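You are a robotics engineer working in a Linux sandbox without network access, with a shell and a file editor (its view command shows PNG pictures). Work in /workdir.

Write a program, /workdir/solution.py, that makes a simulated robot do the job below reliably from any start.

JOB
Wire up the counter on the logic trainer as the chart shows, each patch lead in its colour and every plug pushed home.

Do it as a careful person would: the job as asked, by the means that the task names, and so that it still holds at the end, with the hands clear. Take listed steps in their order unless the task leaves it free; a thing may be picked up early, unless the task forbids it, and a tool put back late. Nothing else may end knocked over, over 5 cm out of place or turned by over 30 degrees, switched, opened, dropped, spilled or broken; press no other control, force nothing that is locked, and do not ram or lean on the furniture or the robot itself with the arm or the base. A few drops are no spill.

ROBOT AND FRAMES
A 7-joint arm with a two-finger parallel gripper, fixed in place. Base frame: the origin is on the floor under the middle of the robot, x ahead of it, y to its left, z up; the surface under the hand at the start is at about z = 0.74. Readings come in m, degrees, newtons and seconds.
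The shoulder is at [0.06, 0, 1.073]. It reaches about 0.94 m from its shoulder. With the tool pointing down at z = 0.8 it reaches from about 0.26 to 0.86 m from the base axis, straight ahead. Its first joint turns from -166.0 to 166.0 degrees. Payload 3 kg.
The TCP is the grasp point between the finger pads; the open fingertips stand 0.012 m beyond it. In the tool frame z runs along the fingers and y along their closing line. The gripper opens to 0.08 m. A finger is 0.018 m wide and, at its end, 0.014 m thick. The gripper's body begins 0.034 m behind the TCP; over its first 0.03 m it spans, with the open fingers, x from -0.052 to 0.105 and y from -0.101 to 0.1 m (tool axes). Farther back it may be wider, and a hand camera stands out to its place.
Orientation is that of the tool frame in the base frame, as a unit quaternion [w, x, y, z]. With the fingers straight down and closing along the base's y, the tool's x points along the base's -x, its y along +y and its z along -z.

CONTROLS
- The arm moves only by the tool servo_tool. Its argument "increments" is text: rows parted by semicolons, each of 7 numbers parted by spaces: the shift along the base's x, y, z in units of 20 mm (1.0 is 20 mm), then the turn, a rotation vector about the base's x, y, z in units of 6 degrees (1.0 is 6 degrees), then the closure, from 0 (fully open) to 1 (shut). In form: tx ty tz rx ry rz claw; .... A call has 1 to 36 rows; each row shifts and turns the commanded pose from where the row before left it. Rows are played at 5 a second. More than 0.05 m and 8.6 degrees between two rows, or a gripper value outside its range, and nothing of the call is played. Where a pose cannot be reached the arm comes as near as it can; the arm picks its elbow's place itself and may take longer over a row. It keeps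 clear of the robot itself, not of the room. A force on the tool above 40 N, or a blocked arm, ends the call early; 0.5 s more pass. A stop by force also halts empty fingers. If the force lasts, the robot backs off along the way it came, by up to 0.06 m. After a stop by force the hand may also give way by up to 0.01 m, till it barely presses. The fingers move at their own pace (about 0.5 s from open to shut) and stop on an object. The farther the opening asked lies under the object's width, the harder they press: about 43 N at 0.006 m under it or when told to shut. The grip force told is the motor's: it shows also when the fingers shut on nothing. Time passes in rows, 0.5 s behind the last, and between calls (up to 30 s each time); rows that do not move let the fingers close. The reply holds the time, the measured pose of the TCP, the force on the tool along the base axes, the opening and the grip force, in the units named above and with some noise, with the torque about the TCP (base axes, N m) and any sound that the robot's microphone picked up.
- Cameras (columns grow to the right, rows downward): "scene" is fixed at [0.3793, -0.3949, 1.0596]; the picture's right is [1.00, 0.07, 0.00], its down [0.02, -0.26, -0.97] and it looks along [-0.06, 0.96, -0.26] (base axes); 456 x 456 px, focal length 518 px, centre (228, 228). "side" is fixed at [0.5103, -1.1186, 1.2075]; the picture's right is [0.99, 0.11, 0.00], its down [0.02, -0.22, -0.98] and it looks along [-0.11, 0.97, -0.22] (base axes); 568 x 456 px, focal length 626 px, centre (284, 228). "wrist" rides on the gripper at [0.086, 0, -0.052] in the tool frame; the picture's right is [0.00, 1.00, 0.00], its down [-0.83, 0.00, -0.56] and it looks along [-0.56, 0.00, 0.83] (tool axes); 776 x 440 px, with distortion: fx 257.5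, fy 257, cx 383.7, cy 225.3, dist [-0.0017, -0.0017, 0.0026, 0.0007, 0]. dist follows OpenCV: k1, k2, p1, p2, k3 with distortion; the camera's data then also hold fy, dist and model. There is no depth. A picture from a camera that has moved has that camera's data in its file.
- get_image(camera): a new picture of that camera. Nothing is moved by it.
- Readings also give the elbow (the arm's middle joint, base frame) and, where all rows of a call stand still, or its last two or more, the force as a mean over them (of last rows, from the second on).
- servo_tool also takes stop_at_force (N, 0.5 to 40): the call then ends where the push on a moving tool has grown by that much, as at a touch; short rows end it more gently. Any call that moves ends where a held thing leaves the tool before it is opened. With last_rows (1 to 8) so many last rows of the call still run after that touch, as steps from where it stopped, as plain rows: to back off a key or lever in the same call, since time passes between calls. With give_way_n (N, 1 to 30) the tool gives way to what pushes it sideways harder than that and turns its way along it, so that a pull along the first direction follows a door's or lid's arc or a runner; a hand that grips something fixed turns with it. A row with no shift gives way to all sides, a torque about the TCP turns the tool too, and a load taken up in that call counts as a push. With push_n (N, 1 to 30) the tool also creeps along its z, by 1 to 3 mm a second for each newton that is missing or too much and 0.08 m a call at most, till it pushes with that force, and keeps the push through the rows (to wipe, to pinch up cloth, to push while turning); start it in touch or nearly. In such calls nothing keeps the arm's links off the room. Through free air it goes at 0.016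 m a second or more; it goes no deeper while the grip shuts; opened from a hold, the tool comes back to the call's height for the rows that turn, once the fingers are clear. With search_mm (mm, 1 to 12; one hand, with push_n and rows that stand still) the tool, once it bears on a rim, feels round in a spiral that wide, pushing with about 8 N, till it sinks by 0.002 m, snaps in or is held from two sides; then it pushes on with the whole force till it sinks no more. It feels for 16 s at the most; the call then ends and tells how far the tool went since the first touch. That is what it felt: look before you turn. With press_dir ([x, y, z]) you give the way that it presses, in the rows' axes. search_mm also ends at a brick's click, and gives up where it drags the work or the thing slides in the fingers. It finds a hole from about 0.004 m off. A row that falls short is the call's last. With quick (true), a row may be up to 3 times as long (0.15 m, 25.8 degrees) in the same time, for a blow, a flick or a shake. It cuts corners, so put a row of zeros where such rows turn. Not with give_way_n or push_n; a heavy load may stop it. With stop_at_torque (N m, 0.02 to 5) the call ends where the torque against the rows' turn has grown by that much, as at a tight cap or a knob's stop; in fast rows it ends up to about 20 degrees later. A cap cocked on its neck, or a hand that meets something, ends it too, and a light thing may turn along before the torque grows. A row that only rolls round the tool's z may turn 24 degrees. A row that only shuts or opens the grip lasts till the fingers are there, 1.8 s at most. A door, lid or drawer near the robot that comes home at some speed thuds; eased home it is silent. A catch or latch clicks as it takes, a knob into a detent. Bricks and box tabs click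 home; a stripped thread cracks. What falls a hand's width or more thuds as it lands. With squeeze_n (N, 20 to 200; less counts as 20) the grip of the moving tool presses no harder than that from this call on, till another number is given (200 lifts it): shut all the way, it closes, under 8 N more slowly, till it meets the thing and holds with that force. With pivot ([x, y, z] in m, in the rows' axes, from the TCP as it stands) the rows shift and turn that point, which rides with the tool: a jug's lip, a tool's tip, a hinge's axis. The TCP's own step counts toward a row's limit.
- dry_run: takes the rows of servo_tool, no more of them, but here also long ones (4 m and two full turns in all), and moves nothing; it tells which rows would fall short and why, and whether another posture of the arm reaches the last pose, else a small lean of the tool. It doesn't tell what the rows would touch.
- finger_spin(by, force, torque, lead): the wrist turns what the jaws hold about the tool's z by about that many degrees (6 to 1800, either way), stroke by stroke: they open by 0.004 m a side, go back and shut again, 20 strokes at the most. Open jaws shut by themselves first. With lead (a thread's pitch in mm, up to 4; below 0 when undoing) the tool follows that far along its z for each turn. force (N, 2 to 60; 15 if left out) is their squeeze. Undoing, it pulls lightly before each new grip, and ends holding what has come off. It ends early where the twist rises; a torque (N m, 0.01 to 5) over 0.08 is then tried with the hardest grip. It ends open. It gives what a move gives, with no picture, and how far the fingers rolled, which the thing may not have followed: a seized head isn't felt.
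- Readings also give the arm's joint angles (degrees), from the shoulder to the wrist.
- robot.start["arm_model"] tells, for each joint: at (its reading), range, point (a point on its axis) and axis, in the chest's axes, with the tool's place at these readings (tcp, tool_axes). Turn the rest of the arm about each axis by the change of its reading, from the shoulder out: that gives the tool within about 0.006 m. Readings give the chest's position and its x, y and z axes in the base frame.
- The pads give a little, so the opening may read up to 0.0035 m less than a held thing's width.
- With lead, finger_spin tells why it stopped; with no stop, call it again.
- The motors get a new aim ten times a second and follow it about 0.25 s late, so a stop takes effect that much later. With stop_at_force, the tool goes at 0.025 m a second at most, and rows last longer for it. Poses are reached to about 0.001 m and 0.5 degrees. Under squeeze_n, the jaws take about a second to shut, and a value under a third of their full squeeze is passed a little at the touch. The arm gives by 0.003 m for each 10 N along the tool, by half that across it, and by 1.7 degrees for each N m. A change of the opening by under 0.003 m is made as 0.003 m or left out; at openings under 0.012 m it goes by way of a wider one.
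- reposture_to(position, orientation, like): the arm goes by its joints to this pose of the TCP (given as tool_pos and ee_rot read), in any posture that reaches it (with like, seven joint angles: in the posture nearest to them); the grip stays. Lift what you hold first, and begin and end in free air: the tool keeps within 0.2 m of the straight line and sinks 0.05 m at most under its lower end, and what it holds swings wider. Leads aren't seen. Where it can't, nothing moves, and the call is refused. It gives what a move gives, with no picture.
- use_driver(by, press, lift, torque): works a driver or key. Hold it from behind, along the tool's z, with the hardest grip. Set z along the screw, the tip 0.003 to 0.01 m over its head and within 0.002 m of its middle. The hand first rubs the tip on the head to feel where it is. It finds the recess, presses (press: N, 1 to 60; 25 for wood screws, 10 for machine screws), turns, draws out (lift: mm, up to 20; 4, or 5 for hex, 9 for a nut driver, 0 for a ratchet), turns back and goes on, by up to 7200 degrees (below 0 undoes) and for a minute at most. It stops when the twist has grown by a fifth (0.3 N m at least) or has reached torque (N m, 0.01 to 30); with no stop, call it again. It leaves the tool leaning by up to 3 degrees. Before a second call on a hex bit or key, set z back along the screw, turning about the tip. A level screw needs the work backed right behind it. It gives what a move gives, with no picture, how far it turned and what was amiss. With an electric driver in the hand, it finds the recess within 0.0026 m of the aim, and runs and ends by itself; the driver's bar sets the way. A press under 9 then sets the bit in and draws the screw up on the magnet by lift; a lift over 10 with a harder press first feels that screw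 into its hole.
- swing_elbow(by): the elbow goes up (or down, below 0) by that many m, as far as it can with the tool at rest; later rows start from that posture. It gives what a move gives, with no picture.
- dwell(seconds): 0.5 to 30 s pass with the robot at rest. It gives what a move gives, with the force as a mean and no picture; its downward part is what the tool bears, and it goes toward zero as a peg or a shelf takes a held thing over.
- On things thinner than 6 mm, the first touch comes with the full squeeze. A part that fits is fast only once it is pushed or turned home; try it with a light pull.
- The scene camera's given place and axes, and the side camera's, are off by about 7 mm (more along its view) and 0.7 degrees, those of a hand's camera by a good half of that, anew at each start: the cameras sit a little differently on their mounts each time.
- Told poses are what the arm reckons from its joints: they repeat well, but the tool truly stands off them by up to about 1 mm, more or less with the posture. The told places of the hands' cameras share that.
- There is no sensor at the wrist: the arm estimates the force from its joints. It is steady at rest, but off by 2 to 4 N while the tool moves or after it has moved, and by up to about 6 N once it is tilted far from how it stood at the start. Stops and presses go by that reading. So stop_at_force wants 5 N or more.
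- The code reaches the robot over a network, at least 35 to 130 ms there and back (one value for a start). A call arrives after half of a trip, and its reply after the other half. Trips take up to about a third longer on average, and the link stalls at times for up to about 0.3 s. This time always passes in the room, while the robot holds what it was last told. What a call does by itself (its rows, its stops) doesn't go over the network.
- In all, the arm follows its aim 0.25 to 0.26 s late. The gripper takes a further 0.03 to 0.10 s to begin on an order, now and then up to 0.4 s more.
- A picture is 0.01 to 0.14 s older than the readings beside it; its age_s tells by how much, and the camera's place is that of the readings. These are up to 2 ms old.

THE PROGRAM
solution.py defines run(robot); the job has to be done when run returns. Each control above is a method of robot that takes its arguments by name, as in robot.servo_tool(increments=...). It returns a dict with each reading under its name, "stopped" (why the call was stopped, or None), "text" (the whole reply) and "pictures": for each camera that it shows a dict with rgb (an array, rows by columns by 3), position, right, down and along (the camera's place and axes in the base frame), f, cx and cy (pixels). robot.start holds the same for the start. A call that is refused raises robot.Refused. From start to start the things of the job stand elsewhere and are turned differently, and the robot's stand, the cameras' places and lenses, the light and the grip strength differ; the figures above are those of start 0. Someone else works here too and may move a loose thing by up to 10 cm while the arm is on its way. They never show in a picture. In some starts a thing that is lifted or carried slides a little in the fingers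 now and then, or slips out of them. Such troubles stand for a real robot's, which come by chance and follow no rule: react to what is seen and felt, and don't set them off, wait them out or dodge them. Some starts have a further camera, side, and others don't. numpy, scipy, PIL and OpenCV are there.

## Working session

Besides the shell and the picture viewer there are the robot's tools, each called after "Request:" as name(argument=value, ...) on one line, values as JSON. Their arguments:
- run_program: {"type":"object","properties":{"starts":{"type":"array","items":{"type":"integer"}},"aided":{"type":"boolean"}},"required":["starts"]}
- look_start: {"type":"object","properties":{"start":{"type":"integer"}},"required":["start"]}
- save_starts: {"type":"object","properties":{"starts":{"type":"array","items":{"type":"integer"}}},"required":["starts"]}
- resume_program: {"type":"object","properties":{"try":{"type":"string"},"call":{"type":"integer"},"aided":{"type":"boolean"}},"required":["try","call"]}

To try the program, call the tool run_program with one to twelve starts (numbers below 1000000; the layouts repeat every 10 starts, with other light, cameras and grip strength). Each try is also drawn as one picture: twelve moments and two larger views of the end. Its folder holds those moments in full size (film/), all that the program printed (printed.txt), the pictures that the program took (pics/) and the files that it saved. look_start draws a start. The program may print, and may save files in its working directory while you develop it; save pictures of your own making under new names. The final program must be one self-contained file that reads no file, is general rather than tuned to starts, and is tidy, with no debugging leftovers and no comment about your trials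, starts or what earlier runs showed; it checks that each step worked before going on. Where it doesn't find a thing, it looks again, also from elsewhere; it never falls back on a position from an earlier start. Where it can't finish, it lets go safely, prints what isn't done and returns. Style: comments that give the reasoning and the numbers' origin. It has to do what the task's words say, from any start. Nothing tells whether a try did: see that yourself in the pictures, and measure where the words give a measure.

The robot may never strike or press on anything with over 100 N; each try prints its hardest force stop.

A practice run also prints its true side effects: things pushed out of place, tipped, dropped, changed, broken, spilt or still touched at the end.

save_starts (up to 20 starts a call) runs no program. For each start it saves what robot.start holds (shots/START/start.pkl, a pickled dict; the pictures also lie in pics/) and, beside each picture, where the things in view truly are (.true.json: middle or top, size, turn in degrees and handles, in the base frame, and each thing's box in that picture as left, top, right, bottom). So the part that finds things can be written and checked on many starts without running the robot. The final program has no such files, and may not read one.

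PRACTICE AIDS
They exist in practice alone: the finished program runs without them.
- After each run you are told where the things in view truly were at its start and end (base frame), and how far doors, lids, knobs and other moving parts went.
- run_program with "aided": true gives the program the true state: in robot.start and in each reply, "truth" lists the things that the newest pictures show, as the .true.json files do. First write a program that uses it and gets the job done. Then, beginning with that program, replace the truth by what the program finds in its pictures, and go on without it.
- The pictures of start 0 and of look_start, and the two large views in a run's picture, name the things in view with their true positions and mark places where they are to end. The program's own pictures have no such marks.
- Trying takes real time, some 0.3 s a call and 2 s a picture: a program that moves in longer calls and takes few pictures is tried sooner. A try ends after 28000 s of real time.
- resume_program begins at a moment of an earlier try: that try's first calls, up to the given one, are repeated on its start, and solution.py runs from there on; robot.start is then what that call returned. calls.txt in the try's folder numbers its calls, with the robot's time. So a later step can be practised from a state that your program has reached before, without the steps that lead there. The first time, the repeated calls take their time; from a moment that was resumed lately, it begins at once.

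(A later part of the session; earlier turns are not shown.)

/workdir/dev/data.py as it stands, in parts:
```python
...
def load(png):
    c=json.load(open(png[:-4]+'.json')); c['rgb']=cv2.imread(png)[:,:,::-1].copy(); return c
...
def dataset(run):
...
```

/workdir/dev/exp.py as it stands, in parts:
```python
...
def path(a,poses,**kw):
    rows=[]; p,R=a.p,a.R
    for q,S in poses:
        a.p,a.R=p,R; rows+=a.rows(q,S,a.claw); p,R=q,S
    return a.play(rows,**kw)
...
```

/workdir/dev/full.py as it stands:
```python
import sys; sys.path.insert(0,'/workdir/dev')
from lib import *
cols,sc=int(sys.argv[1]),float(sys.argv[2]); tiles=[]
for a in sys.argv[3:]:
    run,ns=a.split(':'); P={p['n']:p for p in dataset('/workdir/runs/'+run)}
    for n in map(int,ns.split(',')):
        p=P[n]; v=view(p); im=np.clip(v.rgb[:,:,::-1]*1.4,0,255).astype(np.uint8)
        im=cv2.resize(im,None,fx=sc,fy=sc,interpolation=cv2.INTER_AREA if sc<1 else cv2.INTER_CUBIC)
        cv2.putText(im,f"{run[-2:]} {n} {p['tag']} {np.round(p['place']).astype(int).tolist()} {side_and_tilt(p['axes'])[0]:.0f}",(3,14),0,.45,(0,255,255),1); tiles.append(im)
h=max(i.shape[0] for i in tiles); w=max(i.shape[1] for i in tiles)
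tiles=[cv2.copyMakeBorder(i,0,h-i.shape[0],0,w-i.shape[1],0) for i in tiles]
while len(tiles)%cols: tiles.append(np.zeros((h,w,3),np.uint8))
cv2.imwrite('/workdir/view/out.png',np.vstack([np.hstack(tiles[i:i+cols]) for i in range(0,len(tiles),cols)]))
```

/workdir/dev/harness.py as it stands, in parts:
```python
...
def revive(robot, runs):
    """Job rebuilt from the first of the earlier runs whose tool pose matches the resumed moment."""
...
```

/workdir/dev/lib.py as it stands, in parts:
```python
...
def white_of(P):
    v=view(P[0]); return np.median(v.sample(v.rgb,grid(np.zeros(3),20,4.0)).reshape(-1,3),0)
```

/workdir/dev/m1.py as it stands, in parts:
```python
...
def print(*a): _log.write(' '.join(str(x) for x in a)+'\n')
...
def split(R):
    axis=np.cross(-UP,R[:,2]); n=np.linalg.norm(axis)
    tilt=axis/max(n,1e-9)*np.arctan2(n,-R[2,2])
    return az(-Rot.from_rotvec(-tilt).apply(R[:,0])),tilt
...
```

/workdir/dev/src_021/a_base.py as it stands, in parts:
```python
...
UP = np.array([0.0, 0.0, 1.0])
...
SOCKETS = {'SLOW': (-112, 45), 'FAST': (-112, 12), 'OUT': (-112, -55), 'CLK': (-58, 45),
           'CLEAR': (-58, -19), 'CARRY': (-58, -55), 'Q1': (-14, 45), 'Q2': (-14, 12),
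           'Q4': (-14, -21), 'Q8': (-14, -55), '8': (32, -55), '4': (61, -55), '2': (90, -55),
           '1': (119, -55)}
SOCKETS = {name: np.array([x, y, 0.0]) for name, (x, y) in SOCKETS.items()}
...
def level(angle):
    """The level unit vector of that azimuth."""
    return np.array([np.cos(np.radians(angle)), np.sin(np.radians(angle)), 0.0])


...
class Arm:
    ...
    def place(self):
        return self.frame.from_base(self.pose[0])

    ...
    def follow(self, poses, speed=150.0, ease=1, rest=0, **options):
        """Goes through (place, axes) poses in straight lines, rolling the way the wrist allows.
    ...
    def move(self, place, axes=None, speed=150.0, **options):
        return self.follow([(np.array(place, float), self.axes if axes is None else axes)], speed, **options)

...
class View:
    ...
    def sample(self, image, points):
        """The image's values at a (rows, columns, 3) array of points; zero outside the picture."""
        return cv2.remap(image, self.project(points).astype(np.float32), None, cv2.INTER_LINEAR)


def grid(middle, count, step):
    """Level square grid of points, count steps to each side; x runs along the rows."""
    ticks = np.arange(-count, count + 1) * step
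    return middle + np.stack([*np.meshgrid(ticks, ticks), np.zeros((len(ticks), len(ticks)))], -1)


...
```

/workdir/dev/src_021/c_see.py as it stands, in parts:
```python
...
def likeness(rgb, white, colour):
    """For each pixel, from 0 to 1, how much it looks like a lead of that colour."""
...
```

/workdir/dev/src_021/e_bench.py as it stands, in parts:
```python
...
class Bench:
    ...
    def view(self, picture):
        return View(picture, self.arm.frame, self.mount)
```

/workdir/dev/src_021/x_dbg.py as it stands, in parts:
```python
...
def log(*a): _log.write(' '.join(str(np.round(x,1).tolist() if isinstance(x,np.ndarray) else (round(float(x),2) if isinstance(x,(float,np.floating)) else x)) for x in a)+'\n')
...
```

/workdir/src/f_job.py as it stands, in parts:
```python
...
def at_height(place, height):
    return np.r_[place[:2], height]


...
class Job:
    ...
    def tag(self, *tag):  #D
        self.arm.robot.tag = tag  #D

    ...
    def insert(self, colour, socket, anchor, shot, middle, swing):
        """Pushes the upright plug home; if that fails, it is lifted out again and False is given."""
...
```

```bash
cd /workdir; f(){ n=$(grep -n "$2" runs/$1/log.txt | head -1 | cut -d: -f1); sed -n "$((n+$3)),+$4p" runs/$1/log.txt | sed -e 's/ q \[[^]]*\]//' -e "s/{'stopped': .stopped in row \([0-9]*\).*/STOP\1/" -e "s/, 'press_dir': \[0, 0, -1\]//" -e 's/ [0-9]*s / /' | cut -c1-190; }; f 021_start56 '## ===== yellow 2 1' 121 36; python3 dev/full.py 3 0.8 021_start56:373,375,384,442,449,451; sed -n 40,230p src/d_fit.py
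```

```text
  445 serv 840.6 [-220.4, 20.1, 34.9] 48 30 F [-0.9, -0.7, -0.4] w 11.0  
  446 serv 843.4 [-220.7, 20.4, 2.4] 48 30 F [-0.3, -0.1, -1.2] w 11.0 {'stop_at_force': 6} STOP11
  447 serv 844.3 [-220.3, 19.8, 2.3] 48 30 F [-0.9, -1.0, -1.5] w 25.8  
  448 serv 850.9 [-220.2, 19.7, 149.3] 48 30 F [-0.2, -1.7, -2.1] w 25.8 {'stop_at_force': 9} 
## put c [3.8, 23.9, 34.6] tilt 28 | [([-198, 28, -29], -153, 0), ([-189, 19, 121], -25, 80)]
  450 repo 854.4 [-110.4, -69.5, 150.0] -90 0 F [-0.2, 0.3, 0.4] w 25.8  
  452 serv 855.7 [0.4, -31.6, 149.7] -90 0 F [-1.8, 0.2, 0.3] w 25.8  
  454 serv 857.0 [110.1, -70.4, 149.1] -90 0 F [-1.4, -0.7, -1.3] w 25.8  
## ===== yellow Q2 3
  456 repo 860.8 [-275.3, 5.3, 165.3] -90 0 F [-0.4, -0.8, 0.1] w 25.8  {'heard': 'thud'}
  458 serv 862.1 [-164.4, 33.5, 164.0] -90 0 F [-1.0, -1.1, -0.1] w 25.8  
  460 serv 863.5 [-220.3, -30.2, 150.4] -90 0 F [0.4, -1.1, 0.3] w 25.8  
   plugs yellow [(0.93, [-104, 72, 5], -85, 3), (0.72, [-149, 53, -25], 90, -8)]
  462 repo 869.6 [-61.8, 82.9, 145.5] -85 0 F [0.2, -0.1, 0.6] w 25.8  
  464 serv 871.7 [-101.0, 71.9, 87.9] -85 0 F [-0.7, -0.6, 0.9] w 22.9  
   plugs yellow [(0.86, [-104, 72, 5], -86, 3), (0.49, [-105, 91, -1], 96, 49), (0.39, [-111, 112, -1], 97, 48)]
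## TROUBLE yellow the plug is not as it seemed
  466 serv 874.2 [-101.1, 71.8, 87.9] -85 0 F [-0.7, -0.6, 0.9] w 22.9  
  467 serv 877.4 [-100.4, 72.4, 149.8] -85 0 F [0.2, -1.5, 0.5] w 22.9 {'stop_at_force': 9} 
  468 repo 878.3 [-159.3, 14.6, 165.9] -90 0 F [0.7, -1.6, -0.3] w 22.9  
  470 serv 879.7 [-49.4, 44.6, 164.4] -90 0 F [-1.3, -1.9, 0.8] w 22.9  
  472 serv 881.0 [-103.1, -20.2, 149.9] -90 0 F [0.7, -0.8, 0.9] w 22.9  
   plugs yellow [(0.88, [-105, 73, 6], -86, -2), (0.87, [-149, 53, -25], 89, -3), (0.42, [-188, 31, -27], 148, 9)]
  474 repo 885.6 [-60.2, 83.0, 144.2] -86 0 F [-0.7, -1.1, -0.1] w 22.9  
  476 serv 887.2 [-102.2, 71.0, 89.1] -86 0 F [-0.8, -0.0, 0.2] w 18.0  
   plugs yellow [(0.85, [-104, 72, 5], -87, 1), (0.45, [-103, 67, 17], -101, 42), (0.41, [-117, 110, -2], -6, -31)]
## TROUBLE yellow the plug is not as it seemed
  478 serv 889.8 [-102.0, 71.0, 89.0] -86 0 F [-0.7, -0.1, 0.3] w 18.0  
  479 serv 892.9 [-101.6, 71.1, 149.8] -86 0 F [-1.1, -1.2, -0.5] w 18.0 {'stop_at_force': 9} 
  480 repo 895.4 [-219.7, -139.8, 219.9] -90 0 F [0.3, 0.2, 1.1] w 18.0  
  482 serv 898.0 [-0.1, -140.6, 219.6] -90 0 F [-0.2, -0.7, 1.9] w 18.0  
  484 serv 899.9 [201.1, -141.2, 219.4] -90 0 F [-0.9, -0.0, 0.8] w 18.0  
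  486 serv 902.2 [199.9, 9.5, 219.6] -90 0 F [-0.7, 0.2, 0.6] w 18.0  
  488 serv 904.6 [1.2, 9.2, 219.9] -90 0 F [0.1, -1.3, 0.2] w 18.0  
  490 serv 907.3 [-219.6, 10.0, 219.5] -90 0 F [-0.0, -1.1, -0.2] w 18.0  
   plugs yellow [(0.8, [-105, 73, 6], -86, 0), (0.64, [-148, 54, -26], 89, -5), (0.39, [-151, 23, -25], -105, 0)]
   plugs white [(0.88, [327, -56, -26], -108, -9), (0.83, [292, -48, -27], -107, -6), (0.55, [371, 106, -21], 89, 2)]
    across = unit(np.cross(axes, ray))
    upward = np.cross(axes, across)                 # from the axis towards the camera
    lengthwise = np.cross(unit(ray), across)
    cos = (unit(ray) * axes).sum(-1, keepdims=True)
    sin = np.sqrt(1 - cos ** 2)
    rim = np.sqrt(BARREL ** 2 - r ** 2)
    points = middles + s * axes + r * across + (np.abs(face) == 1) * face * np.sign(cos) * rim * upward
    points += (face == 2) * 2 * (lengthwise - axes)     # the tip is half a ball
    normals = unit(np.where(face == 0, r * across, face * rim * lengthwise + np.abs(cos) * r * across))
    step = normals * spread * (0.5 + 0.7 * np.linalg.norm(ray, axis=-1, keepdims=True) / view.focal[0])
    clear = (s >= BACK) | ((BACK - s) * sin > rim * np.abs(cos) + 0.5)
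    return points - step, points + step, points - 0.7 * np.abs(r) * normals, clear[..., 0]


def plug_scores(views, likes, middles, axes, spread):
    """How well loose plugs at these poses fit the pictures, from 0 to 1."""
    total, count = 0.0, 0.0
    for view, like in zip(views, likes):
        inside, outside, core, weight = outline(view, BODY, middles, axes, spread)
        contrast = 0.7 * view.sample(like, inside) + 0.3 * view.sample(like, core) - view.sample(like, outside)
        # A cord can pass for one side of a barrel but not for both, so the weaker side counts most.
        left, right = np.split(contrast, 2, axis=1)
        both = 0.7 * np.minimum(left, right) + 0.3 * np.maximum(left, right)
        seen = in_sight(view, middles)
        fit = (np.tile(both, 2) * weight).sum(1) / weight.shape[1]
        total, count = total + seen * np.sqrt(np.maximum(fit, 0) + 0.01), count + seen
    # It takes two pictures to fix a place, and a loose plug rests on the table or on the panel.
    ends = middles[:, None] + axes[:, None] * np.array([TIP, FRONT, BACK])[:, None]
    lowest = ends[..., 2] - np.linalg.norm(axes[:, :2], axis=1)[:, None] * [2, BARREL, BARREL]
    gap = (lowest - ground(ends)).min(1)
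    return (total / np.maximum(count, 2)) ** 2 * (1 - 0.3 * ramp(gap, 3, 30)) * (1 - ramp(-gap, 1, 10))


def search(score, start, scatter, rounds, count=200):
    """Finds a maximum by drawing samples ever closer round the best ones; score also gets the
    outline's spread in pixels, which narrows as the samples do."""
    random = np.random.default_rng(0)
    mean, shape = np.array(start, float), np.diag(np.square(scatter))
    for spread in np.geomspace(2.5, 1.3, rounds):
        samples = random.multivariate_normal(mean, shape, count, method='cholesky')
        best = samples[np.argsort(score(samples, spread))[-count // 10:]]
        shape = 0.3 * shape + 0.7 * (best - mean).T @ (best - mean) / len(best)
        mean = best.mean(0)
    return mean, score(mean[None], spread)[0]


class Plug:
    """A plug's middle, the direction of its pin and how well that fits the pictures."""

    def __init__(self, middle, axis, fit=0.0):
        self.middle, self.axis, self.fit = middle, unit(axis), fit

    def at(self, along):
        return self.middle + np.multiply.outer(along, self.axis)


def fit_plug(views, likes, guess, reach=3.0):
    """Refines a guess that is right to about reach mm and 15 degrees."""
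    basis = np.linalg.svd(guess.axis[None])[2][1:]
    x, fit = search(lambda x, spread: plug_scores(views, likes, x[:, :3], unit(guess.axis + x[:, 3:] @ basis), spread),
                    [*guess.middle, 0, 0], [reach, reach, reach, 0.25, 0.25], 14)
    return Plug(x[:3], guess.axis + x[3:] @ basis, fit)


def agreement(views, likes, points):
    """How much the pictures agree on a colour at a grid of points: the least of two or more."""
    seen = np.array([in_sight(view, points) for view in views])
    colour = np.array([view.sample(like, points) for view, like in zip(views, likes)])
    return np.where(seen, colour, 1).min(0) * (seen.sum(0) >= 2) * (points[..., 2] > ground(points))


def find_plugs(views, likes, middle, reach):
    """All plugs of one colour within reach of a place, the best fitting first."""
    step = 2.0
    disc = cv2.getStructuringElement(cv2.MORPH_ELLIPSE, (5, 5)).astype(np.float32)
    seeds = []
    # A barrel is where all views show the colour over a disc wider than a cord.
    for height in np.arange(TABLE + BARREL, 25, 8):
        points = grid(np.r_[middle[:2], height], int(reach / step), step)
        common = agreement(views, likes, points).astype(np.float32)
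        thick = cv2.filter2D(common, -1, disc / disc.sum()) - 0.7 * cv2.blur(common, (15, 15))
        peaks = (thick > 0.15) & (thick == cv2.dilate(thick, np.ones((7, 7))))
        seeds += zip(thick[peaks], points[peaks])
    directions = np.array([level(a) * np.cos(dip) - UP * np.sin(dip) for dip in np.radians([0, 25, 50, 80])
                           for a in np.arange(0, 360, 15)])
    guesses = []
    for _, seed in sorted(seeds, key=lambda seed: -seed[0])[:40]:
        axes = np.tile(directions, (3, 1))
        middles = seed + axes * np.repeat([-4, 2, 8], len(directions))[:, None]
        scores = plug_scores(views, likes, middles, axes, 2.5)
        for way in (1, -1):     # a barrel looks much alike from both ends, so both ways are tried
            best = np.argmax(scores - (way * axes @ axes[scores.argmax()] < 0))
            guesses.append(Plug(middles[best], axes[best], scores[best]))
    fitted, tried = [], []
    for guess in sorted(guesses, key=lambda plug: -plug.fit):
        if len(tried) < 12 and not any(np.linalg.norm(guess.middle - other.middle) < 12
                                       and guess.axis @ other.axis > 0.7 for other in tried):
            tried.append(guess)
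            fitted.append(fit_plug(views, likes, guess))
    plugs = []
    for plug in sorted(fitted, key=lambda plug: -plug.fit):
        if all(np.linalg.norm(plug.at(np.linspace(-20, 15, 8))[:, None] - other.at(np.linspace(-20, 15, 8)), axis=2).min(1).mean() > 9
               for other in plugs):
            plugs.append(plug)
    return plugs


def swing_of(plug):
    """How far a held plug's pin is swung from the fingers' direction towards the camera."""
    return np.degrees(np.arctan2(plug.axis[0], plug.axis[2]))


def fit_held(view, shade, like, place, axes, anchor, along, slide, swings):
    """The plug between the fingers, in the tool's frame. One picture does not tell its distance, so
    the plug's point at along is taken to lie on a line: through anchor, in the direction slide."""
    shift, aside, swing = (v.ravel() for v in np.meshgrid(np.arange(-9, 9.1, 0.5), [-0.7, 0, 0.7], swings))
    directions = np.column_stack([np.sin(np.radians(swing)), 0 * swing, np.cos(np.radians(swing))])
    middles = anchor + np.outer(shift, slide) + np.outer(aside, [0, 1, 0]) - along * directions
    features = np.dstack([shade * np.float32([2, 2, 1]), like])
    scores = -0.05 * (shift / 9) ** 2
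    # The hand shades the plug and the pin is bare metal, so any change of shade counts as an edge.
    for marks, by_colour in ((BODY[BODY[:, 0] > TAIL], 0.4), (PIN, 0.0)):
        inside, outside, _, clear = outline(view, marks, place + middles @ axes.T, directions @ axes.T, 0.9)
        change = view.sample(features, inside) - view.sample(features, outside)
        edge = (1 - by_colour) * np.tanh(np.linalg.norm(change[..., :3], axis=2) / 0.35) + by_colour * change[..., 3]
        scores = scores + (edge * clear * np.where(marks[:, 2] > 0, 2, 1)).sum(1) / 52
    best = scores.argmax()
    return Plug(middles[best], directions[best], scores[best])


def fit_nose(shots, guess, slide):
    """An upright plug's middle in the tool's frame: a guess, moved sideways and in the direction slide
    till the front of the barrel fits all shots (view, the tool's place, its axes). The ground
    differs between the shots, so its edges drop out, and the fit repeats to 0.2 mm."""
    shift, aside = (v.ravel() for v in np.meshgrid(np.arange(-6, 6, 0.1), np.arange(-1.8, 1.9, 0.15)))
    middles = guess * [1, 0, 1] + np.outer(shift, slide) + np.outer(aside, [0, 1, 0])
    scores = 0.0
    for view, place, axes in shots:
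        inside, outside, _, _ = outline(view, NOSE, place + middles @ axes.T, np.tile(axes[:, 2], (len(shift), 1)), 0.9)
        image = cv2.GaussianBlur(view.rgb.astype(np.float32), (0, 0), 0.8)
        scores += np.sqrt(np.linalg.norm(view.sample(image, inside) - view.sample(image, outside), axis=2)).mean(1)
    return middles[scores.argmax()]


def pin_swing(shot, white, middle):
    """How far a nearly upright plug's pin is swung towards the camera, to about 2 degrees. The barrel
    hides the pin's root, and what shows of the pin grows by 0.2 mm for each degree."""
    view, place, axes = shot
    rim = place + axes @ (middle + [BARREL, 0, FRONT])
    ray = unit(rim - view.place)
    onward = unit(axes[:, 2] - ray * (ray @ axes[:, 2]))
    lengths, asides = np.arange(1, 14, 0.25), np.r_[-4:-2.9:0.5, 3:4.1:0.5, -1.5:1.6:0.5]
    points = rim + lengths[:, None, None] * onward + np.outer(asides, axes[:, 1])
    strip = view.sample(shades(view.rgb, white), points) * [2, 2, 1]
    # The pin reaches as far as the strip's middle differs from the ground on both sides.
    left, right, pin = np.split(strip, [3, 6], axis=1)
    change = np.min([np.linalg.norm(pin - side.mean(1, keepdims=True), axis=2) for side in (left, right)], 0).mean(1)
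    noise = np.percentile(change, 25)
    shown = lengths[np.cumsum(ramp(change, noise, max(np.median(change[:7]), noise + 0.02)) - 0.45).argmax()]
    swings = np.arange(-25, 26)
    angles = np.arccos(ray @ axes[:, 2]) + np.radians(swings)
    # The tip is a ball of 1.8 mm, and its last millimetre is too faint to show.
    return np.interp(shown + 1, (TIP - FRONT - 1.8) * np.sin(angles) + 1.8 - BARREL * np.cos(angles), swings)


def trace_cord(views, likes, start, direction, length):
    """Follows a cord from a plug's tail for as long as it is seen: points that are STEP apart.
    Of all ways on, the 150 that best keep to the colour in every picture are kept at each step."""
    window = np.ones((13, 13), np.uint8)        # wider than a cord, so that broad patches drop out
    lines = [cv2.GaussianBlur(like - 0.7 * cv2.morphologyEx(like, cv2.MORPH_OPEN, window), (0, 0), 1.0) for like in likes]
    random = np.random.default_rng(0)
    paths = (start + random.normal(0, 1.2, (150, 3)))[:, None]
    ways, totals = np.tile(direction, (150, 1)), np.zeros(150)
    best = (0.0, paths[0])
    for _ in range(int(length / STEP)):
        onward = unit(ways[:, None] + random.normal(0, 0.3, (len(ways), 24, 3)))
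        points = paths[:, -1:] + STEP * onward
        sunk = np.maximum(ground(points, 4) + 1.5 - points[..., 2], 0)      # 4 mm keep it off the case's dark wall
        seen = np.array([in_sight(view, points) for view in views])
        colour = np.array([view.sample(line, points) for view, line in zip(views, lines)])
        fit = (seen * np.sqrt(np.clip(colour, 0, 1))).sum(0) / np.maximum(seen.sum(0), 2)
        gains = fit ** 2 - 0.3 - 0.6 * (1 - (onward * ways[:, None]).sum(-1)) - 0.3 * sunk
        scores = (totals[:, None] + gains).ravel()
        order = np.argsort(-scores)
        _, firsts = np.unique(np.round(points.reshape(-1, 3)[order] / 1.5), axis=0, return_index=True)
        keep = order[np.sort(firsts)[:150]]
        paths = np.concatenate([paths[keep // 24], points.reshape(-1, 1, 3)[keep]], 1)
        ways, totals = onward.reshape(-1, 3)[keep], scores[keep]
        if totals[0] > best[0]:
            best = (totals[0], paths[0])
    return best[1]
```

View /workdir/view/out.png

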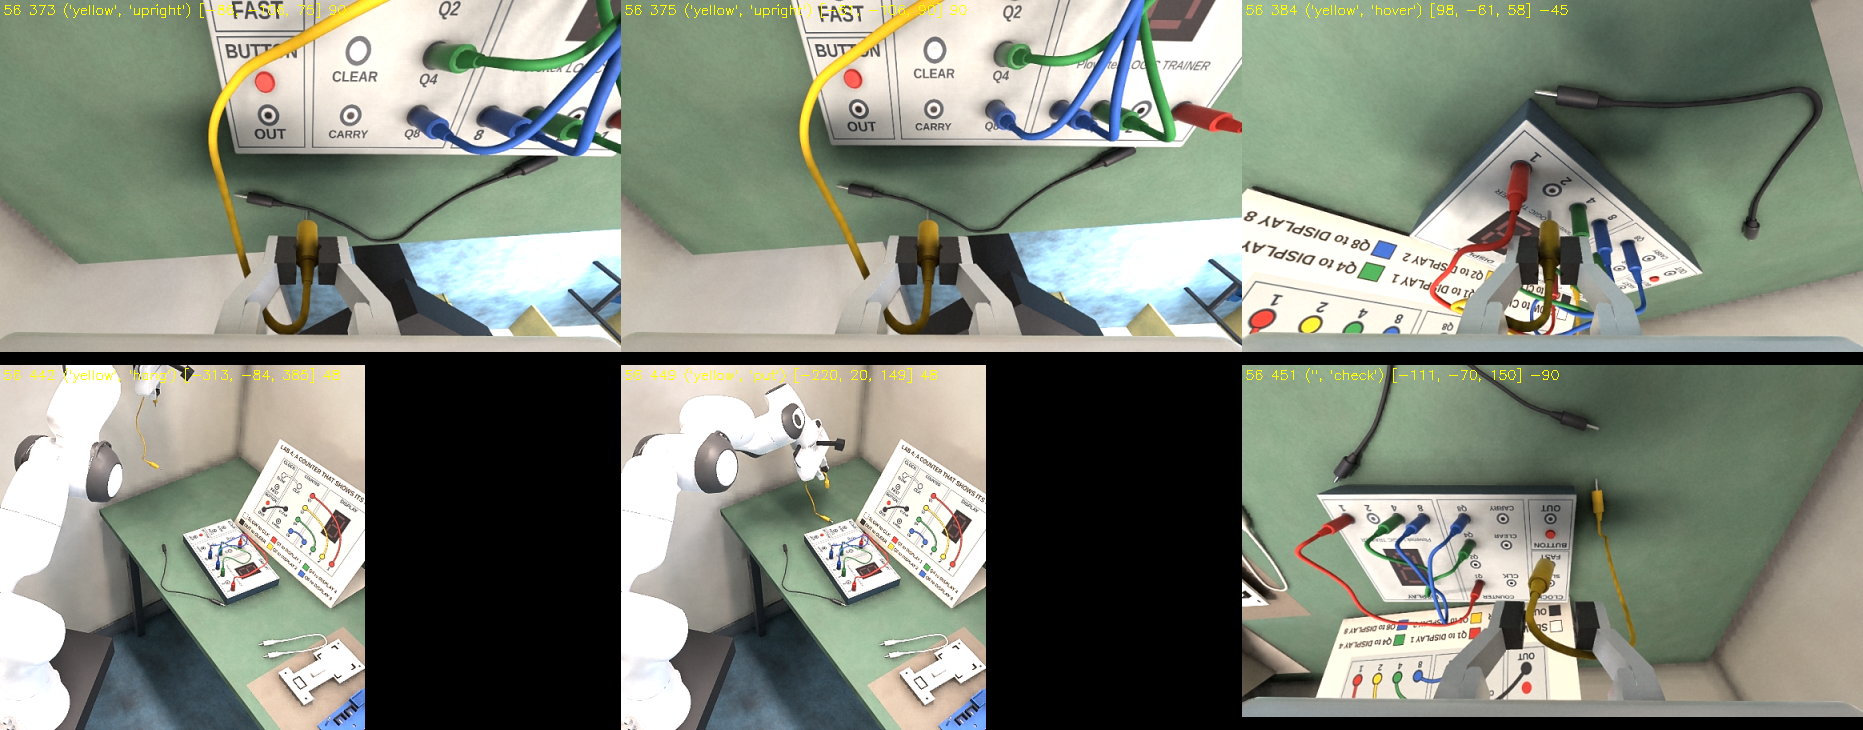

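```bash
cd /workdir; cat > dev/f.sh <<'E'
#!/bin/bash
# f.sh run pattern offset count [occurrence]
n=$(grep -n "$2" /workdir/runs/$1/log.txt | sed -n "${5:-1}p" | cut -d: -f1); sed -n "$((n+$3)),+$4p" /workdir/runs/$1/log.txt | sed -e 's/ q \[[^]]*\]//' -e "s/{'stopped': .stopped in row \([0-9]*\).*/STOP\1/" -e "s/, 'press_dir': \[0, 0, -1\]//" -e 's/ [0-9]*s / /' -e 's/ serv [0-9.]*//' -e '/track/d' | cut -c1-180
E
chmod +x dev/f.sh; dev/f.sh 021_start62 '## ===== yellow 2 1' 8 52; echo; dev/f.sh 021_start57 '## ===== blue Q8 1' 0 16 | grep -v '^  [0-9]'; echo;  dev/f.sh 021_start59 'too near' -8 9| grep -v '^  [0-9]'; dev/f.sh 021_start55 'something lies' -6 7; dev/f.sh 021_start56 'did not meet' -20 20
```

```text
## grasp [-169.7, -9.0, -16.7] 1.15 -169.0 0.0 24 -10 crowd 0
## table c [22.9, 0.9, 85.8] tilt 72 | [([-178, -10, -26], -43, 18), ([-14, 12, 10], 0, 90)]
  365 [-170.1, -9.1, -3.4] -169 0 F [0.2, 0.5, 0.7] w 23.8  
  366 [-169.2, -9.4, -15.6] -169 0 F [1.9, -0.6, 0.4] w 23.8 {'stop_at_force': 8} 
  367 [-169.2, -9.3, -15.6] -169 0 F [1.9, -0.6, 0.6] w 10.9 {'squeeze_n': 20} 
  368 [-169.2, -9.4, 69.5] -170 0 F [1.5, 0.9, -0.1] w 10.9  
  369 [-169.8, -8.9, 114.6] -170 0 F [0.6, 0.3, 1.3] w 10.9  
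  370 [-84.4, -133.0, 115.1] 90 0 F [0.2, 1.1, 0.7] w 10.9  
  371 [-86.2, -132.9, 69.7] 90 0 F [0.3, 0.4, 0.8] w 10.9  
   seen 0.77 prior 81.3 beta 101.3 c [12.9, 0.0, 10.4] lane [-86.0, -85.0, 0.0]
## before c [15.4, -0.3, 9.9] tilt 105 | [([-85, -118, 60], -39, -15), ([-13, 12, 10], -9, 89)]
  373 [-87.0, -121.7, 6.3] 90 22 F [-0.7, 1.6, 2.1] w 10.9  
  374 [-85.4, -90.3, 35.1] 90 0 F [0.4, -1.0, 1.0] w 10.9  
  375 [-85.4, -90.3, 35.1] 90 0 F [0.8, -0.5, 0.4] w 10.5 {'squeeze_n': 200} 
  376 [-87.0, -96.3, 15.3] 90 0 F [-0.2, -0.6, 0.6] w 10.5  
  377 [-86.0, -89.3, 15.9] 90 0 F [1.3, -2.6, 1.1] w 10.5 {'stop_at_force': 8} STOP18
  378 [-86.7, -109.2, 75.3] 90 0 F [1.2, 1.0, -0.2] w 10.5  
   flat True [-1.6, -0.3, 24.5] side 90
## upright c [0.1, -1.2, 25.6] tilt 1 | [([-87, -109, 50], -167, 89), ([-14, 12, 10], -9, 89)]
   swing -14.23
  380 [-62.1, -109.5, 90.5] 90 0 F [0.4, 0.9, 1.1] w 10.5  
## swing -14.23
## upright c [0.2, -1.4, 25.7] tilt 1 | [([-62, -109, 65], -167, 89), ([-14, 12, 10], -9, 89)]
  382 [50.7, -29.3, 196.6] -45 15 F [1.1, 1.5, 1.2] w 10.5  
  383 [84.1, -50.2, 62.1] -45 15 F [0.4, 0.6, 0.6] w 10.5  
## hover c [-0.1, -0.7, 25.2] tilt 23 | [([89, -55, 38], 59, 75), ([-14, 12, 10], 0, 90)]
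  385 [90.3, -44.9, 65.5] -45 14 F [0.7, 0.8, -0.4] w 10.5  
  386 [89.9, -43.9, 47.1] -45 14 F [1.3, 1.9, 0.6] w 10.5 {'stop_at_force': 7} STOP15
  387 [89.2, -44.6, 55.6] -45 14 F [1.5, 1.2, -0.1] w 10.5  
   touch [9.1, -0.3, 22.6] side -45 ring [0.1, -0.4, 0.0]
  389 [83.8, -48.5, 58.3] -45 15 F [0.7, 1.0, 0.4] w 10.5  
  390 [83.1, -47.8, 46.4] -45 15 F [1.4, 0.5, 2.2] w 10.5 {'stop_at_force': 7} STOP11
   felt (0, 0) depth 0.7 hand [-1.2, -0.7, 0.7]
  391 [85.9, -51.2, 52.1] -45 14 F [0.7, 0.8, 1.6] w 10.5  
  392 [86.0, -50.8, 45.9] -45 14 F [1.1, 0.5, 2.9] w 10.5 {'stop_at_force': 7} STOP8
   felt (2.5, 0) depth 1.0 hand [3.0, -0.7, 1.2]
  393 [82.0, -47.9, 52.7] -45 14 F [2.5, 0.4, 0.8] w 10.5  
  394 [81.4, -47.1, 45.3] -45 14 F [1.7, 0.5, 2.2] w 10.5 {'stop_at_force': 7} STOP8
   felt (-2.5, 0) depth 1.4 hand [-2.9, -0.1, 1.8]
  395 [80.4, -45.8, 44.4] -45 14 F [0.5, 1.3, 11.5] w 10.5 {'push_n': 12, 'give_way_n': 2} 
   pushed 12 0  depth 2.3 F [2.2, -1.3, -11.3]
  396 [81.6, -48.4, 44.0] -45 14 F [0.8, 1.2, 2.1] w 10.5  
  397 [87.1, -51.7, 51.9] -45 14 F [1.8, -0.4, 0.6] w 10.5  
  398 [86.8, -52.1, 43.2] -45 14 F [0.9, 0.5, 1.3] w 10.5 {'stop_at_force': 7} STOP9
   felt (5, 0) depth 3.3 hand [4.4, -0.4, 3.9]
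  399 [85.9, -51.3, 34.6] -45 14 F [1.3, 1.0, 3.2] w 10.5 {'push_n': 12, 'give_way_n': 2} 
   pushed 12 0  depth 11.9 F [1.0, -1.6, -3.0]
  400 [86.1, -50.3, 20.2] -44 13 F [2.2, -3.1, 24.0] w 10.5 {'push_n': 24, 'give_way_n': 3} 
   pushed 24 0  depth 26.3 F [9.2, 1.0, -22.5]
## in  c [12.2, 0.3, 16.9] tilt 91 | [([97, -62, 7], 96, 10), ([-14, 12, 10], 0, 90)]

## ===== blue Q8 1
   plugs blue [(0.37, [46, -253, -25], -76, 19)]
   plugs blue []
   plugs red [(0.92, [-307, 46, -27], -108, -7), (0.92, [-340, 59, -26], -106, -7)]
   plugs yellow [(0.95, [167, -126, -28], -109, -1), (0.95, [214, -136, -27], -103, -4), (0.5, [171, -151, 33], -107, -11)]
   plugs white [(0.92, [292, -134, -26], -120, -3), (0.91, [261, -115, -26], -121, -3), (0.54, [366, 27, -20], 75, 5)]
   plugs black [(0.86, [-226, -116, -27], -61, -4), (0.85, [-194, -99, -27], -61, -4), (0.36, [334, -133, -18], 17, 40)]

## put c [-81.5, 8.1, 156.7] tilt 61 | [([71, -144, -28], 55, 0), ([-128, -153, -27], 141, 8)]
## ===== red Q1 0
   plugs red [(0.99, [-295, -166, -29], -104, -2), (0.99, [-270, -173, -28], -110, -3)]
## TROUBLE red the plug lies too near to something
  396 [270.0, -142.3, 54.5] -90 0 F [1.6, 0.8, 1.4] w 25.0  
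   plugs white [(0.93, [276, -181, -26], -125, -1), (0.82, [266, -167, -27], -110, 0), (0.47, [274, -186, -12], -146, 65)]
## grasp [269.8, -156.7, -20.1] 6.15 -90.0 0.0 25 -12 crowd 11
## table c [27.4, 3.8, 82.9] tilt 90 | [([267, -169, -28], -109, 0), ([276, -181, -28], -126, 0)]
  398 [269.1, -156.6, -7.0] -90 0 F [1.6, 1.3, 0.5] w 25.0  
  399 [270.5, -154.6, -13.7] -90 0 F [1.7, 2.3, 4.6] w 25.0 {'stop_at_force': 8} STOP3
## TROUBLE white something lies under the fingers
  400 [270.4, -155.5, -13.7] -90 0 F [1.3, 1.1, 3.4] w 25.0  
  858 [-127.3, -151.4, -19.6] 165 0 F [-0.2, 0.1, -0.2] w 11.0 {'squeeze_n': 20} 
  859 [-126.5, -152.1, 69.4] 164 0 F [-0.3, -0.7, -1.3] w 11.0  
  860 [-125.9, -152.0, 385.6] 164 0 F [-1.3, 1.8, -0.8] w 11.0  
  861 [-313.7, -84.5, 385.1] 48 1 F [-1.1, 0.5, -0.2] w 11.0  
## hang c [8.9, 0.7, 9.0] tilt 90 | [([-394, -130, 107], -128, 83), ([-307, -78, 376], 48, -1)]
  863 [-211.1, 31.9, 150.7] 48 0 F [-1.4, -0.5, 0.3] w 11.0  
## laid c [9.0, 0.5, 9.4] tilt 90 | [([-326, -135, -26], -121, 18), ([-205, 38, 141], 48, 0)]
  865 [-188.7, 11.8, 69.1] 0 0 F [-0.9, 0.2, -1.3] w 11.0  
   seen 0.78 prior 87.51 beta 89.51 c [10.3, 0.0, 8.3] lane [-140.0, 13.0, 0.0]
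## before c [11.0, 0.5, 9.0] tilt 90 | [([-322, -127, -26], -100, 17), ([-179, 11, 60], 0, 0)]
  867 [-173.4, 13.9, 7.9] 0 21 F [0.1, -0.6, -0.3] w 11.0  
  868 [-142.2, 12.2, 30.4] 0 0 F [-2.4, 0.1, -0.7] w 11.3  
  869 [-142.2, 12.5, 30.4] 0 0 F [-2.4, 0.4, -0.6] w 11.0 {'squeeze_n': 200} 
  870 [-151.5, 13.3, 15.6] 0 0 F [-2.2, -0.5, -0.7] w 11.0  
  871 [-138.1, 12.7, 17.5] 0 1 F [-9.2, -0.7, 0.4] w 11.0 {'stop_at_force': 8} 
  872 [-154.1, 12.0, 76.0] 0 1 F [-1.5, -0.3, -1.5] w 11.0  
   flat False [-7.0, -0.2, 19.6] side 0
## upright c [-5.8, 0.2, 20.9] tilt 8 | [([-311, -91, -26], -127, 18), ([-161, 12, 55], 11, 81)]
## TROUBLE black CLEAR the plug did not meet the wall
```

```bash
cd /workdir; cat dev/harness.py dev/x3.py build.sh dev/lib.py; sed -n 1,60p dev/data.py; sed -n 100,106p runs/021_start57/calls.txt | cut -c1-150
```

```text
import glob, json, re, os
def _load(png):
    c=json.load(open(png[:-4]+'.json')); c['rgb']=cv2.imread(png)[:,:,::-1].copy(); return c
def revive(robot, runs):
    """Job rebuilt from the first of the earlier runs whose tool pose matches the resumed moment."""
    global find_trainer
    start=robot.dwell(seconds=0.5); start['pictures']=robot.get_image(camera='wrist')['pictures']
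    robot=Spy(robot); robot.start=start; robot.truth=start.get('truth',[])
    for run,call in runs:
        run='/workdir/runs/'+run
        L=open(run+'/log.txt').read().split('\n')
        v=[float(x) for x in re.findall(r'-?\d+\.?\d*',[l for l in L if l.startswith('## frame')][0])]
        fr,m=Frame(v[:3],v[3]),np.array(v[4:10])/10
        P=pickle.load(open(run+'/pics.pkl','rb'))
        last=[p for p in P if p['n']<=call][-1]; now=Frame(*last['frame'])
        ln=[l for l in L if re.match(r'\s+\d+ (serv|repo)',l) and int(l.split()[0])<=call][-1]
        pl=np.array(eval(re.search(r'\[.*?\]',ln).group(0)))
        if np.linalg.norm(now.to_base(pl)-np.array(robot.start['tool_pos'])*1000)<4: break
    else: raise Exception('no run matches')
    fs=[f for f in sorted(glob.glob(run+'/pics/*.png'),key=lambda f:int(f.split('/')[-1].split('_')[0])) if not f.split('/')[-1].startswith('000')]
    def ft(arm):
        k=[p['tag'][1] for p in P].index('find'); arm.frame=fr; return m,[_load(f) for f in fs[k-5:k]]
    find_trainer=ft
    job=Job(robot); job.arm.frame=now
    job.arm.opening=0 if job.arm.width<13 else job.arm.width
    log('## revived',run,call)
    return job
def run(robot):
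    job=revive(robot,[('018_start42',590),('018_start40',622)]); arm=job.arm; b=job.bench
    for c,*ss in LEADS:
        for s in ss: b.filled[s]=c
    for s,side in (('OUT',-110),('CLEAR',-30),('SLOW',-115),('CLK',-65),('2',-45),('Q2',-55),('1',-45),('Q1',-60),('Q8',-120),('8',45),('Q4',-120),('4',45)):
        c=b.filled[s]; log('## =====',c,s); axes=hand(side); arm.opening=18
        job.rise(150); arm.reposture(SOCKETS[s]+150*UP,axes)
        arm.move(SOCKETS[s]+70*UP,axes,100); job.tag(c,'over'); b.look(tolerance=0)
        arm.move(SOCKETS[s]+28*UP,axes,25,stop_at_force=7); job.tag(c,'down'); b.look()
        arm.grip(0,squeeze_n=200); log('## gripped',arm.width,arm.place,arm.force)
        h=len(arm.heard)
        for k in range(8):
            arm.shift(3*UP,15); log('## pull',k,arm.place[2],arm.force,arm.heard[h:],[np.round(p).tolist() for p,d in true_plugs(arm,c)][:0])
            if 'pop' in arm.heard[h:]: break
        job.tag(c,'pulled'); b.look(tolerance=0); inhand(arm,c,'pulled')
        if 'pop' in arm.heard[h:]:
            arm.play(STILL*12,push_n=29,give_way_n=3,press_dir=[0,0,-1]); log('## back',arm.heard[h:],arm.place[2]); job.ease_off()
        else: arm.shift(-24*UP,20)
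        arm.grip(18); arm.shift(30*UP,50); arm.shift(90*UP,25,stop_at_force=6); log('## rose',arm.place[2],arm.force,arm.heard[h:])
        scene_(arm,c,'up')
#!/bin/bash
# build.sh [final | exp.py]
cd /workdir/src
if [ "$1" = final ]; then cat [a-w]_*.py | grep -v '#D$' | cat -s | python3 -c "
import sys,re
s=sys.stdin.read()
s=re.sub(r'\n+(?=(def |class ))','\n\n\n',s)
print(s.rstrip())" > ../solution.py
elif [ -n "$1" ]; then cat [a-w]_*.py x_dbg.py ../dev/harness.py ../dev/$1 > ../solution.py
else cat [a-w]_*.py x_dbg.py > ../solution.py; fi
python3 -m py_compile ../solution.py && wc -l ../solution.py
import sys,os,time; sys.path.insert(0,'/workdir/dev')
from data import *
for f in sorted(glob.glob('/workdir/src/[c-w]_*.py')): exec(compile(open(f).read(),f,'exec'))
def white_of(P):
    v=view(P[0]); return np.median(v.sample(v.rgb,grid(np.zeros(3),20,4.0)).reshape(-1,3),0)
import sys,glob,json,pickle,re; sys.path.insert(0,'/workdir/src')
from a_base import *
def load(png):
    c=json.load(open(png[:-4]+'.json')); c['rgb']=cv2.imread(png)[:,:,::-1].copy(); return c
def calib(run):
    L=[l for l in open(run+'/log.txt') if l.startswith('## frame')][0]
    v=[float(x) for x in re.findall(r'-?\d+\.?\d*',L)]
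    return Frame(v[:3],v[3]),np.array(v[4:10])/10
def dataset(run):
    fr,m=calib(run); P=pickle.load(open(run+'/pics.pkl','rb'))
    fs=[f for f in sorted(glob.glob(run+'/pics/*.png'),key=lambda f:int(f.split('/')[-1].split('_')[0])) if not f.split('/')[-1].startswith('000')]
    assert len(fs)==len(P),(len(fs),len(P))
    for p,f in zip(P,fs): p['file']=f; p['mount']=m; p['fr']=fr if p['n']<11 else Frame(*p['frame'])
    for p in P:
        if p['cam']=='wrist':
            v=View(json.load(open(p['file'][:-4]+'.json'))|{'rgb':None},p['fr']); a=np.radians(34.22)
            M=np.array([[0,1,0],[-np.cos(a),0,-np.sin(a)],[-np.sin(a),0,np.cos(a)]])
            p['axes']=v.axes.T@M; p['place']=v.place-p['axes']@[86.2,0,-51.6]
    return P
def view(p,V=View): return V(load(p['file']),p['fr'],p['mount'] if p['cam']=='wrist' else np.zeros(6))
def truths(p,col=None):
    out=[]
    for t in p['truth']:
        if col is None or t['name'].startswith(col):
            y,ti=np.radians(t['yaw']),np.radians(t.get('tilt',0))
            out.append((t['name'].split()[0],p['fr'].from_base(np.array(t['centre'])*1000),np.array([np.sin(y)*np.sin(ti),-np.cos(y)*np.sin(ti),-np.cos(ti)])@p['fr'].axes))
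    return out
100 213.9 s get_image
101 215.2 s servo_tool
102 218.3 s servo_tool
103 219.5 s servo_tool
104 219.6 s get_image
105 221.2 s servo_tool
106 224.4 s servo_tool
```

```bash
cd /workdir; cat > dev/t30.py <<'E'
from lib import *
import pickle
out=[]
for run in sorted(glob.glob('/workdir/runs/01[5-9]_*')+glob.glob('/workdir/runs/02*')):
    if run.endswith('021_start58'): lim=200
    else: lim=10**9
    try: P=dataset(run)
    except Exception as e: print(run,e); continue
    white=white_of(P)
    for p in P:
        if p['cam']=='wrist' and p['tag'][1] in('hover','touch','in') and p['n']<lim:
            s=min(SOCKETS,key=lambda s:np.linalg.norm(SOCKETS[s][:2]-p['place'][:2]))
            v=view(p); pts=grid(SOCKETS[s]+1.7*UP,60,0.33)
            # turn so that the camera is at the bottom
            rgb=v.sample(v.rgb,pts)
            likes={c:v.sample(likeness(v.rgb,white,c),pts).astype(np.float16) for c in ('red','yellow','green','blue','white','black')}
            out.append(dict(run=run.split('/')[-1],n=p['n'],tag=p['tag'],socket=s,rgb=rgb,likes=likes,place=p['place'],axes=p['axes'],cam=v.place,white=white))
    print(run,len(out),flush=True)
pickle.dump(out,open('/workdir/dev/t30.pkl','wb'))
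E
cd dev; nohup python3 t30.py > /tmp/t30.out 2>&1 &
cd /workdir; cat > dev/x4.py <<'E'
def run(robot):
    job=revive(robot,[('021_start57',103),('021_start58',183)]); arm=job.arm; b=job.bench
    s='Q4' if arm.place[1]>-40 else 'Q8'; c='green' if s=='Q4' else 'blue'
    axes=arm.axes; floor=arm.place[2]-8
    aim=at_height(arm.place-7*level(-120),floor)
    def look(t):
        arm.move(aim+14*UP,axes,60,rest=1); job.tag(c,t); b.look(); log('##',t)
    look('start')
    for way,far in ((150,12),(150,22),(150,35)) if s=='Q4' else ((60,12),(30,22),(30,35)):
        w=level(way)
        arm.follow([(aim-2*w+4*UP,axes),(aim-2*w+1.2*UP,axes),(aim+far*w+1.2*UP,axes)],25,rest=1)
        job.tag(c,f'out{far}'); b.look()
        arm.move(arm.place-4*w+10*UP,axes,40)
        look(f'back{far}')
        robot.dwell(seconds=5); look(f'wait{far}')
    # lift and come in from behind
    back=-level(-120)
    arm.move(aim+120*UP,axes,80); arm.move(aim+120*UP+45*back,axes,80); arm.move(aim+14*UP+45*back,axes,80,rest=1)
    job.tag(c,'behind'); b.look()
    look('frombehind')
E
./build.sh x4.py
```

```text
1425 ../solution.py
```

Request:
resume_program(try="021_start57", call=103, aided=true)

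```text
start 57: the program ran to its end; ended at 265 s after 34 calls; force stops 0; side effects: lt green b is still touched; picture: runs/022_start57/film.png
truly, at the start (base frame, m): white patch lead middle [0.537, 0.262, 0.742]; white patch plug middle [0.445, 0.253, 0.746], turned -73.0 degrees; white patch plug middle [0.455, 0.219, 0.746], turned -73.0 degrees; black patch lead middle [0.124, 0.663, 0.742]; black patch plug middle [0.085, 0.578, 0.746], turned -14.0 degrees; black patch plug middle [0.12, 0.57, 0.746], turned -14.0 degrees; red patch lead middle [0.207, 0.811, 0.742]; red patch plug middle [0.117, 0.786, 0.746], turned -64.0 degrees; red patch plug middle [0.133, 0.754, 0.746], turned -64.0 degrees; yellow patch lead middle [0.461, 0.337, 0.742]; yellow patch plug middle [0.377, 0.298, 0.746], turned -54.0 degrees; yellow patch plug middle [0.398, 0.269, 0.746], turned -54.0 degrees; green patch lead middle [0.08, 0.495, 0.742]; green patch plug middle [0.161, 0.449, 0.746], turned 71.0 degrees; green patch plug middle [0.172, 0.483, 0.746], turned 71.0 degrees; blue patch lead middle [0.344, 0.306, 0.742]
truly, at the end (base frame, m): white patch lead middle [0.537, 0.262, 0.742]; white patch plug middle [0.445, 0.253, 0.746], turned -73.0 degrees; white patch plug middle [0.455, 0.219, 0.746], turned -73.0 degrees; black patch lead middle [0.124, 0.663, 0.742]; black patch plug middle [0.085, 0.578, 0.746], turned -14.0 degrees; black patch plug middle [0.12, 0.57, 0.746], turned -14.0 degrees; red patch lead middle [0.207, 0.811, 0.742]; red patch plug middle [0.117, 0.786, 0.746], turned -64.0 degrees; red patch plug middle [0.133, 0.754, 0.746], turned -64.0 degrees; yellow patch lead middle [0.461, 0.337, 0.742]; yellow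 patch plug middle [0.377, 0.298, 0.746], turned -54.0 degrees; yellow patch plug middle [0.398, 0.269, 0.746], turned -54.0 degrees; green patch lead middle [0.307, 0.481, 0.812]; green patch plug middle [0.339, 0.432, 0.785], turned 80.0 degrees; green patch plug middle [0.307, 0.508, 0.814], turned -38.0 degrees; blue patch lead middle [0.344, 0.306, 0.742]
```

Request:
resume_program(try="021_start58", call=183, aided=true)

```text
start 58: the program ran to its end; ended at 418 s after 34 calls; force stops 0; side effects: lt blue a is still touched; lt green lead is still touched; lt blue lead is still touched; picture: runs/023_start58/film.png
truly, at the start (base frame, m): white patch lead middle [0.477, 0.359, 0.743]; white patch plug middle [0.405, 0.3, 0.746], turned -39.0 degrees; white patch plug middle [0.434, 0.277, 0.746], turned -39.0 degrees; black patch lead middle [0.199, 0.757, 0.742]; black patch plug middle [0.129, 0.706, 0.746], turned -36.0 degrees; black patch plug middle [0.158, 0.685, 0.746], turned -36.0 degrees; red patch lead middle [0.112, 0.702, 0.742]; red patch plug middle [0.065, 0.635, 0.746], turned -45.0 degrees; red patch plug middle [0.09, 0.61, 0.746], turned -45.0 degrees; yellow patch lead middle [0.497, 0.496, 0.742]; yellow patch plug middle [0.436, 0.424, 0.746], turned -21.0 degrees; yellow patch plug middle [0.469, 0.411, 0.746], turned -21.0 degrees; green patch lead middle [0.025, 0.541, 0.742]; green patch plug middle [0.112, 0.507, 0.746], turned 80.0 degrees; green patch plug middle [0.118, 0.543, 0.746], turned 80.0 degrees; blue patch lead middle [0.366, 0.324, 0.742]
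truly, at the end (base frame, m): white patch lead middle [0.476, 0.359, 0.743]; white patch plug middle [0.405, 0.299, 0.746], turned -38.0 degrees; white patch plug middle [0.434, 0.277, 0.746], turned -39.0 degrees; black patch lead middle [0.199, 0.757, 0.742]; black patch plug middle [0.129, 0.706, 0.746], turned -36.0 degrees; black patch plug middle [0.158, 0.685, 0.746], turned -36.0 degrees; red patch lead middle [0.112, 0.702, 0.742]; red patch plug middle [0.065, 0.635, 0.746], turned -45.0 degrees; red patch plug middle [0.09, 0.61, 0.746], turned -45.0 degrees; yellow patch lead middle [0.497, 0.496, 0.742]; yellow patch plug middle [0.436, 0.424, 0.746], turned -21.0 degrees; yellow patch plug middle [0.469, 0.411, 0.746], turned -21.0 degrees; green patch lead middle [0.221, 0.537, 0.802]; green patch plug middle [0.256, 0.466, 0.785], turned 76.0 degrees; green patch plug middle [0.23, 0.544, 0.785], turned -43.0 degrees; blue patch lead middle [0.242, 0.535, 0.813]
```

```bash
cd /workdir; cat /tmp/t30.out | tail -3; cat > dev/xs.py <<'E'
import sys; sys.path.insert(0,'/workdir/dev')
from lib import *
# xs.py cols half run... : all wrist pictures of resumed experiments, cropped round the tool
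cols,half=int(sys.argv[1]),int(sys.argv[2]); tiles=[]
for run in sys.argv[3:]:
    run='/workdir/runs/'+run; P=pickle.load(open(run+'/pics.pkl','rb'))
    fs=sorted(glob.glob(run+'/pics/*.png'),key=lambda f:int(f.split('/')[-1].split('_')[0]))[-len(P):]
    for p,f in zip(P,fs):
        if p['cam']!='wrist': continue
        im=np.clip(cv2.imread(f)*1.4,0,255).astype(np.uint8)
        im=cv2.resize(cv2.getRectSubPix(im,(2*half,2*half),(384,260)),(300,300),interpolation=cv2.INTER_CUBIC)
        cv2.putText(im,f"{p['tag'][1]} {np.round(p['place']).astype(int).tolist()}",(3,14),0,.45,(0,255,255),1); tiles.append(im)
    while len(tiles)%cols: tiles.append(tiles[0]*0)
cv2.imwrite('/workdir/view/out.png',np.vstack([np.hstack(tiles[i:i+cols]) for i in range(0,len(tiles),cols)]))
E
python3 dev/xs.py 6 100 022_start57 023_start58
```

```text
/workdir/runs/021_start60 912
/workdir/runs/021_start61 948
/workdir/runs/021_start62 1008
```

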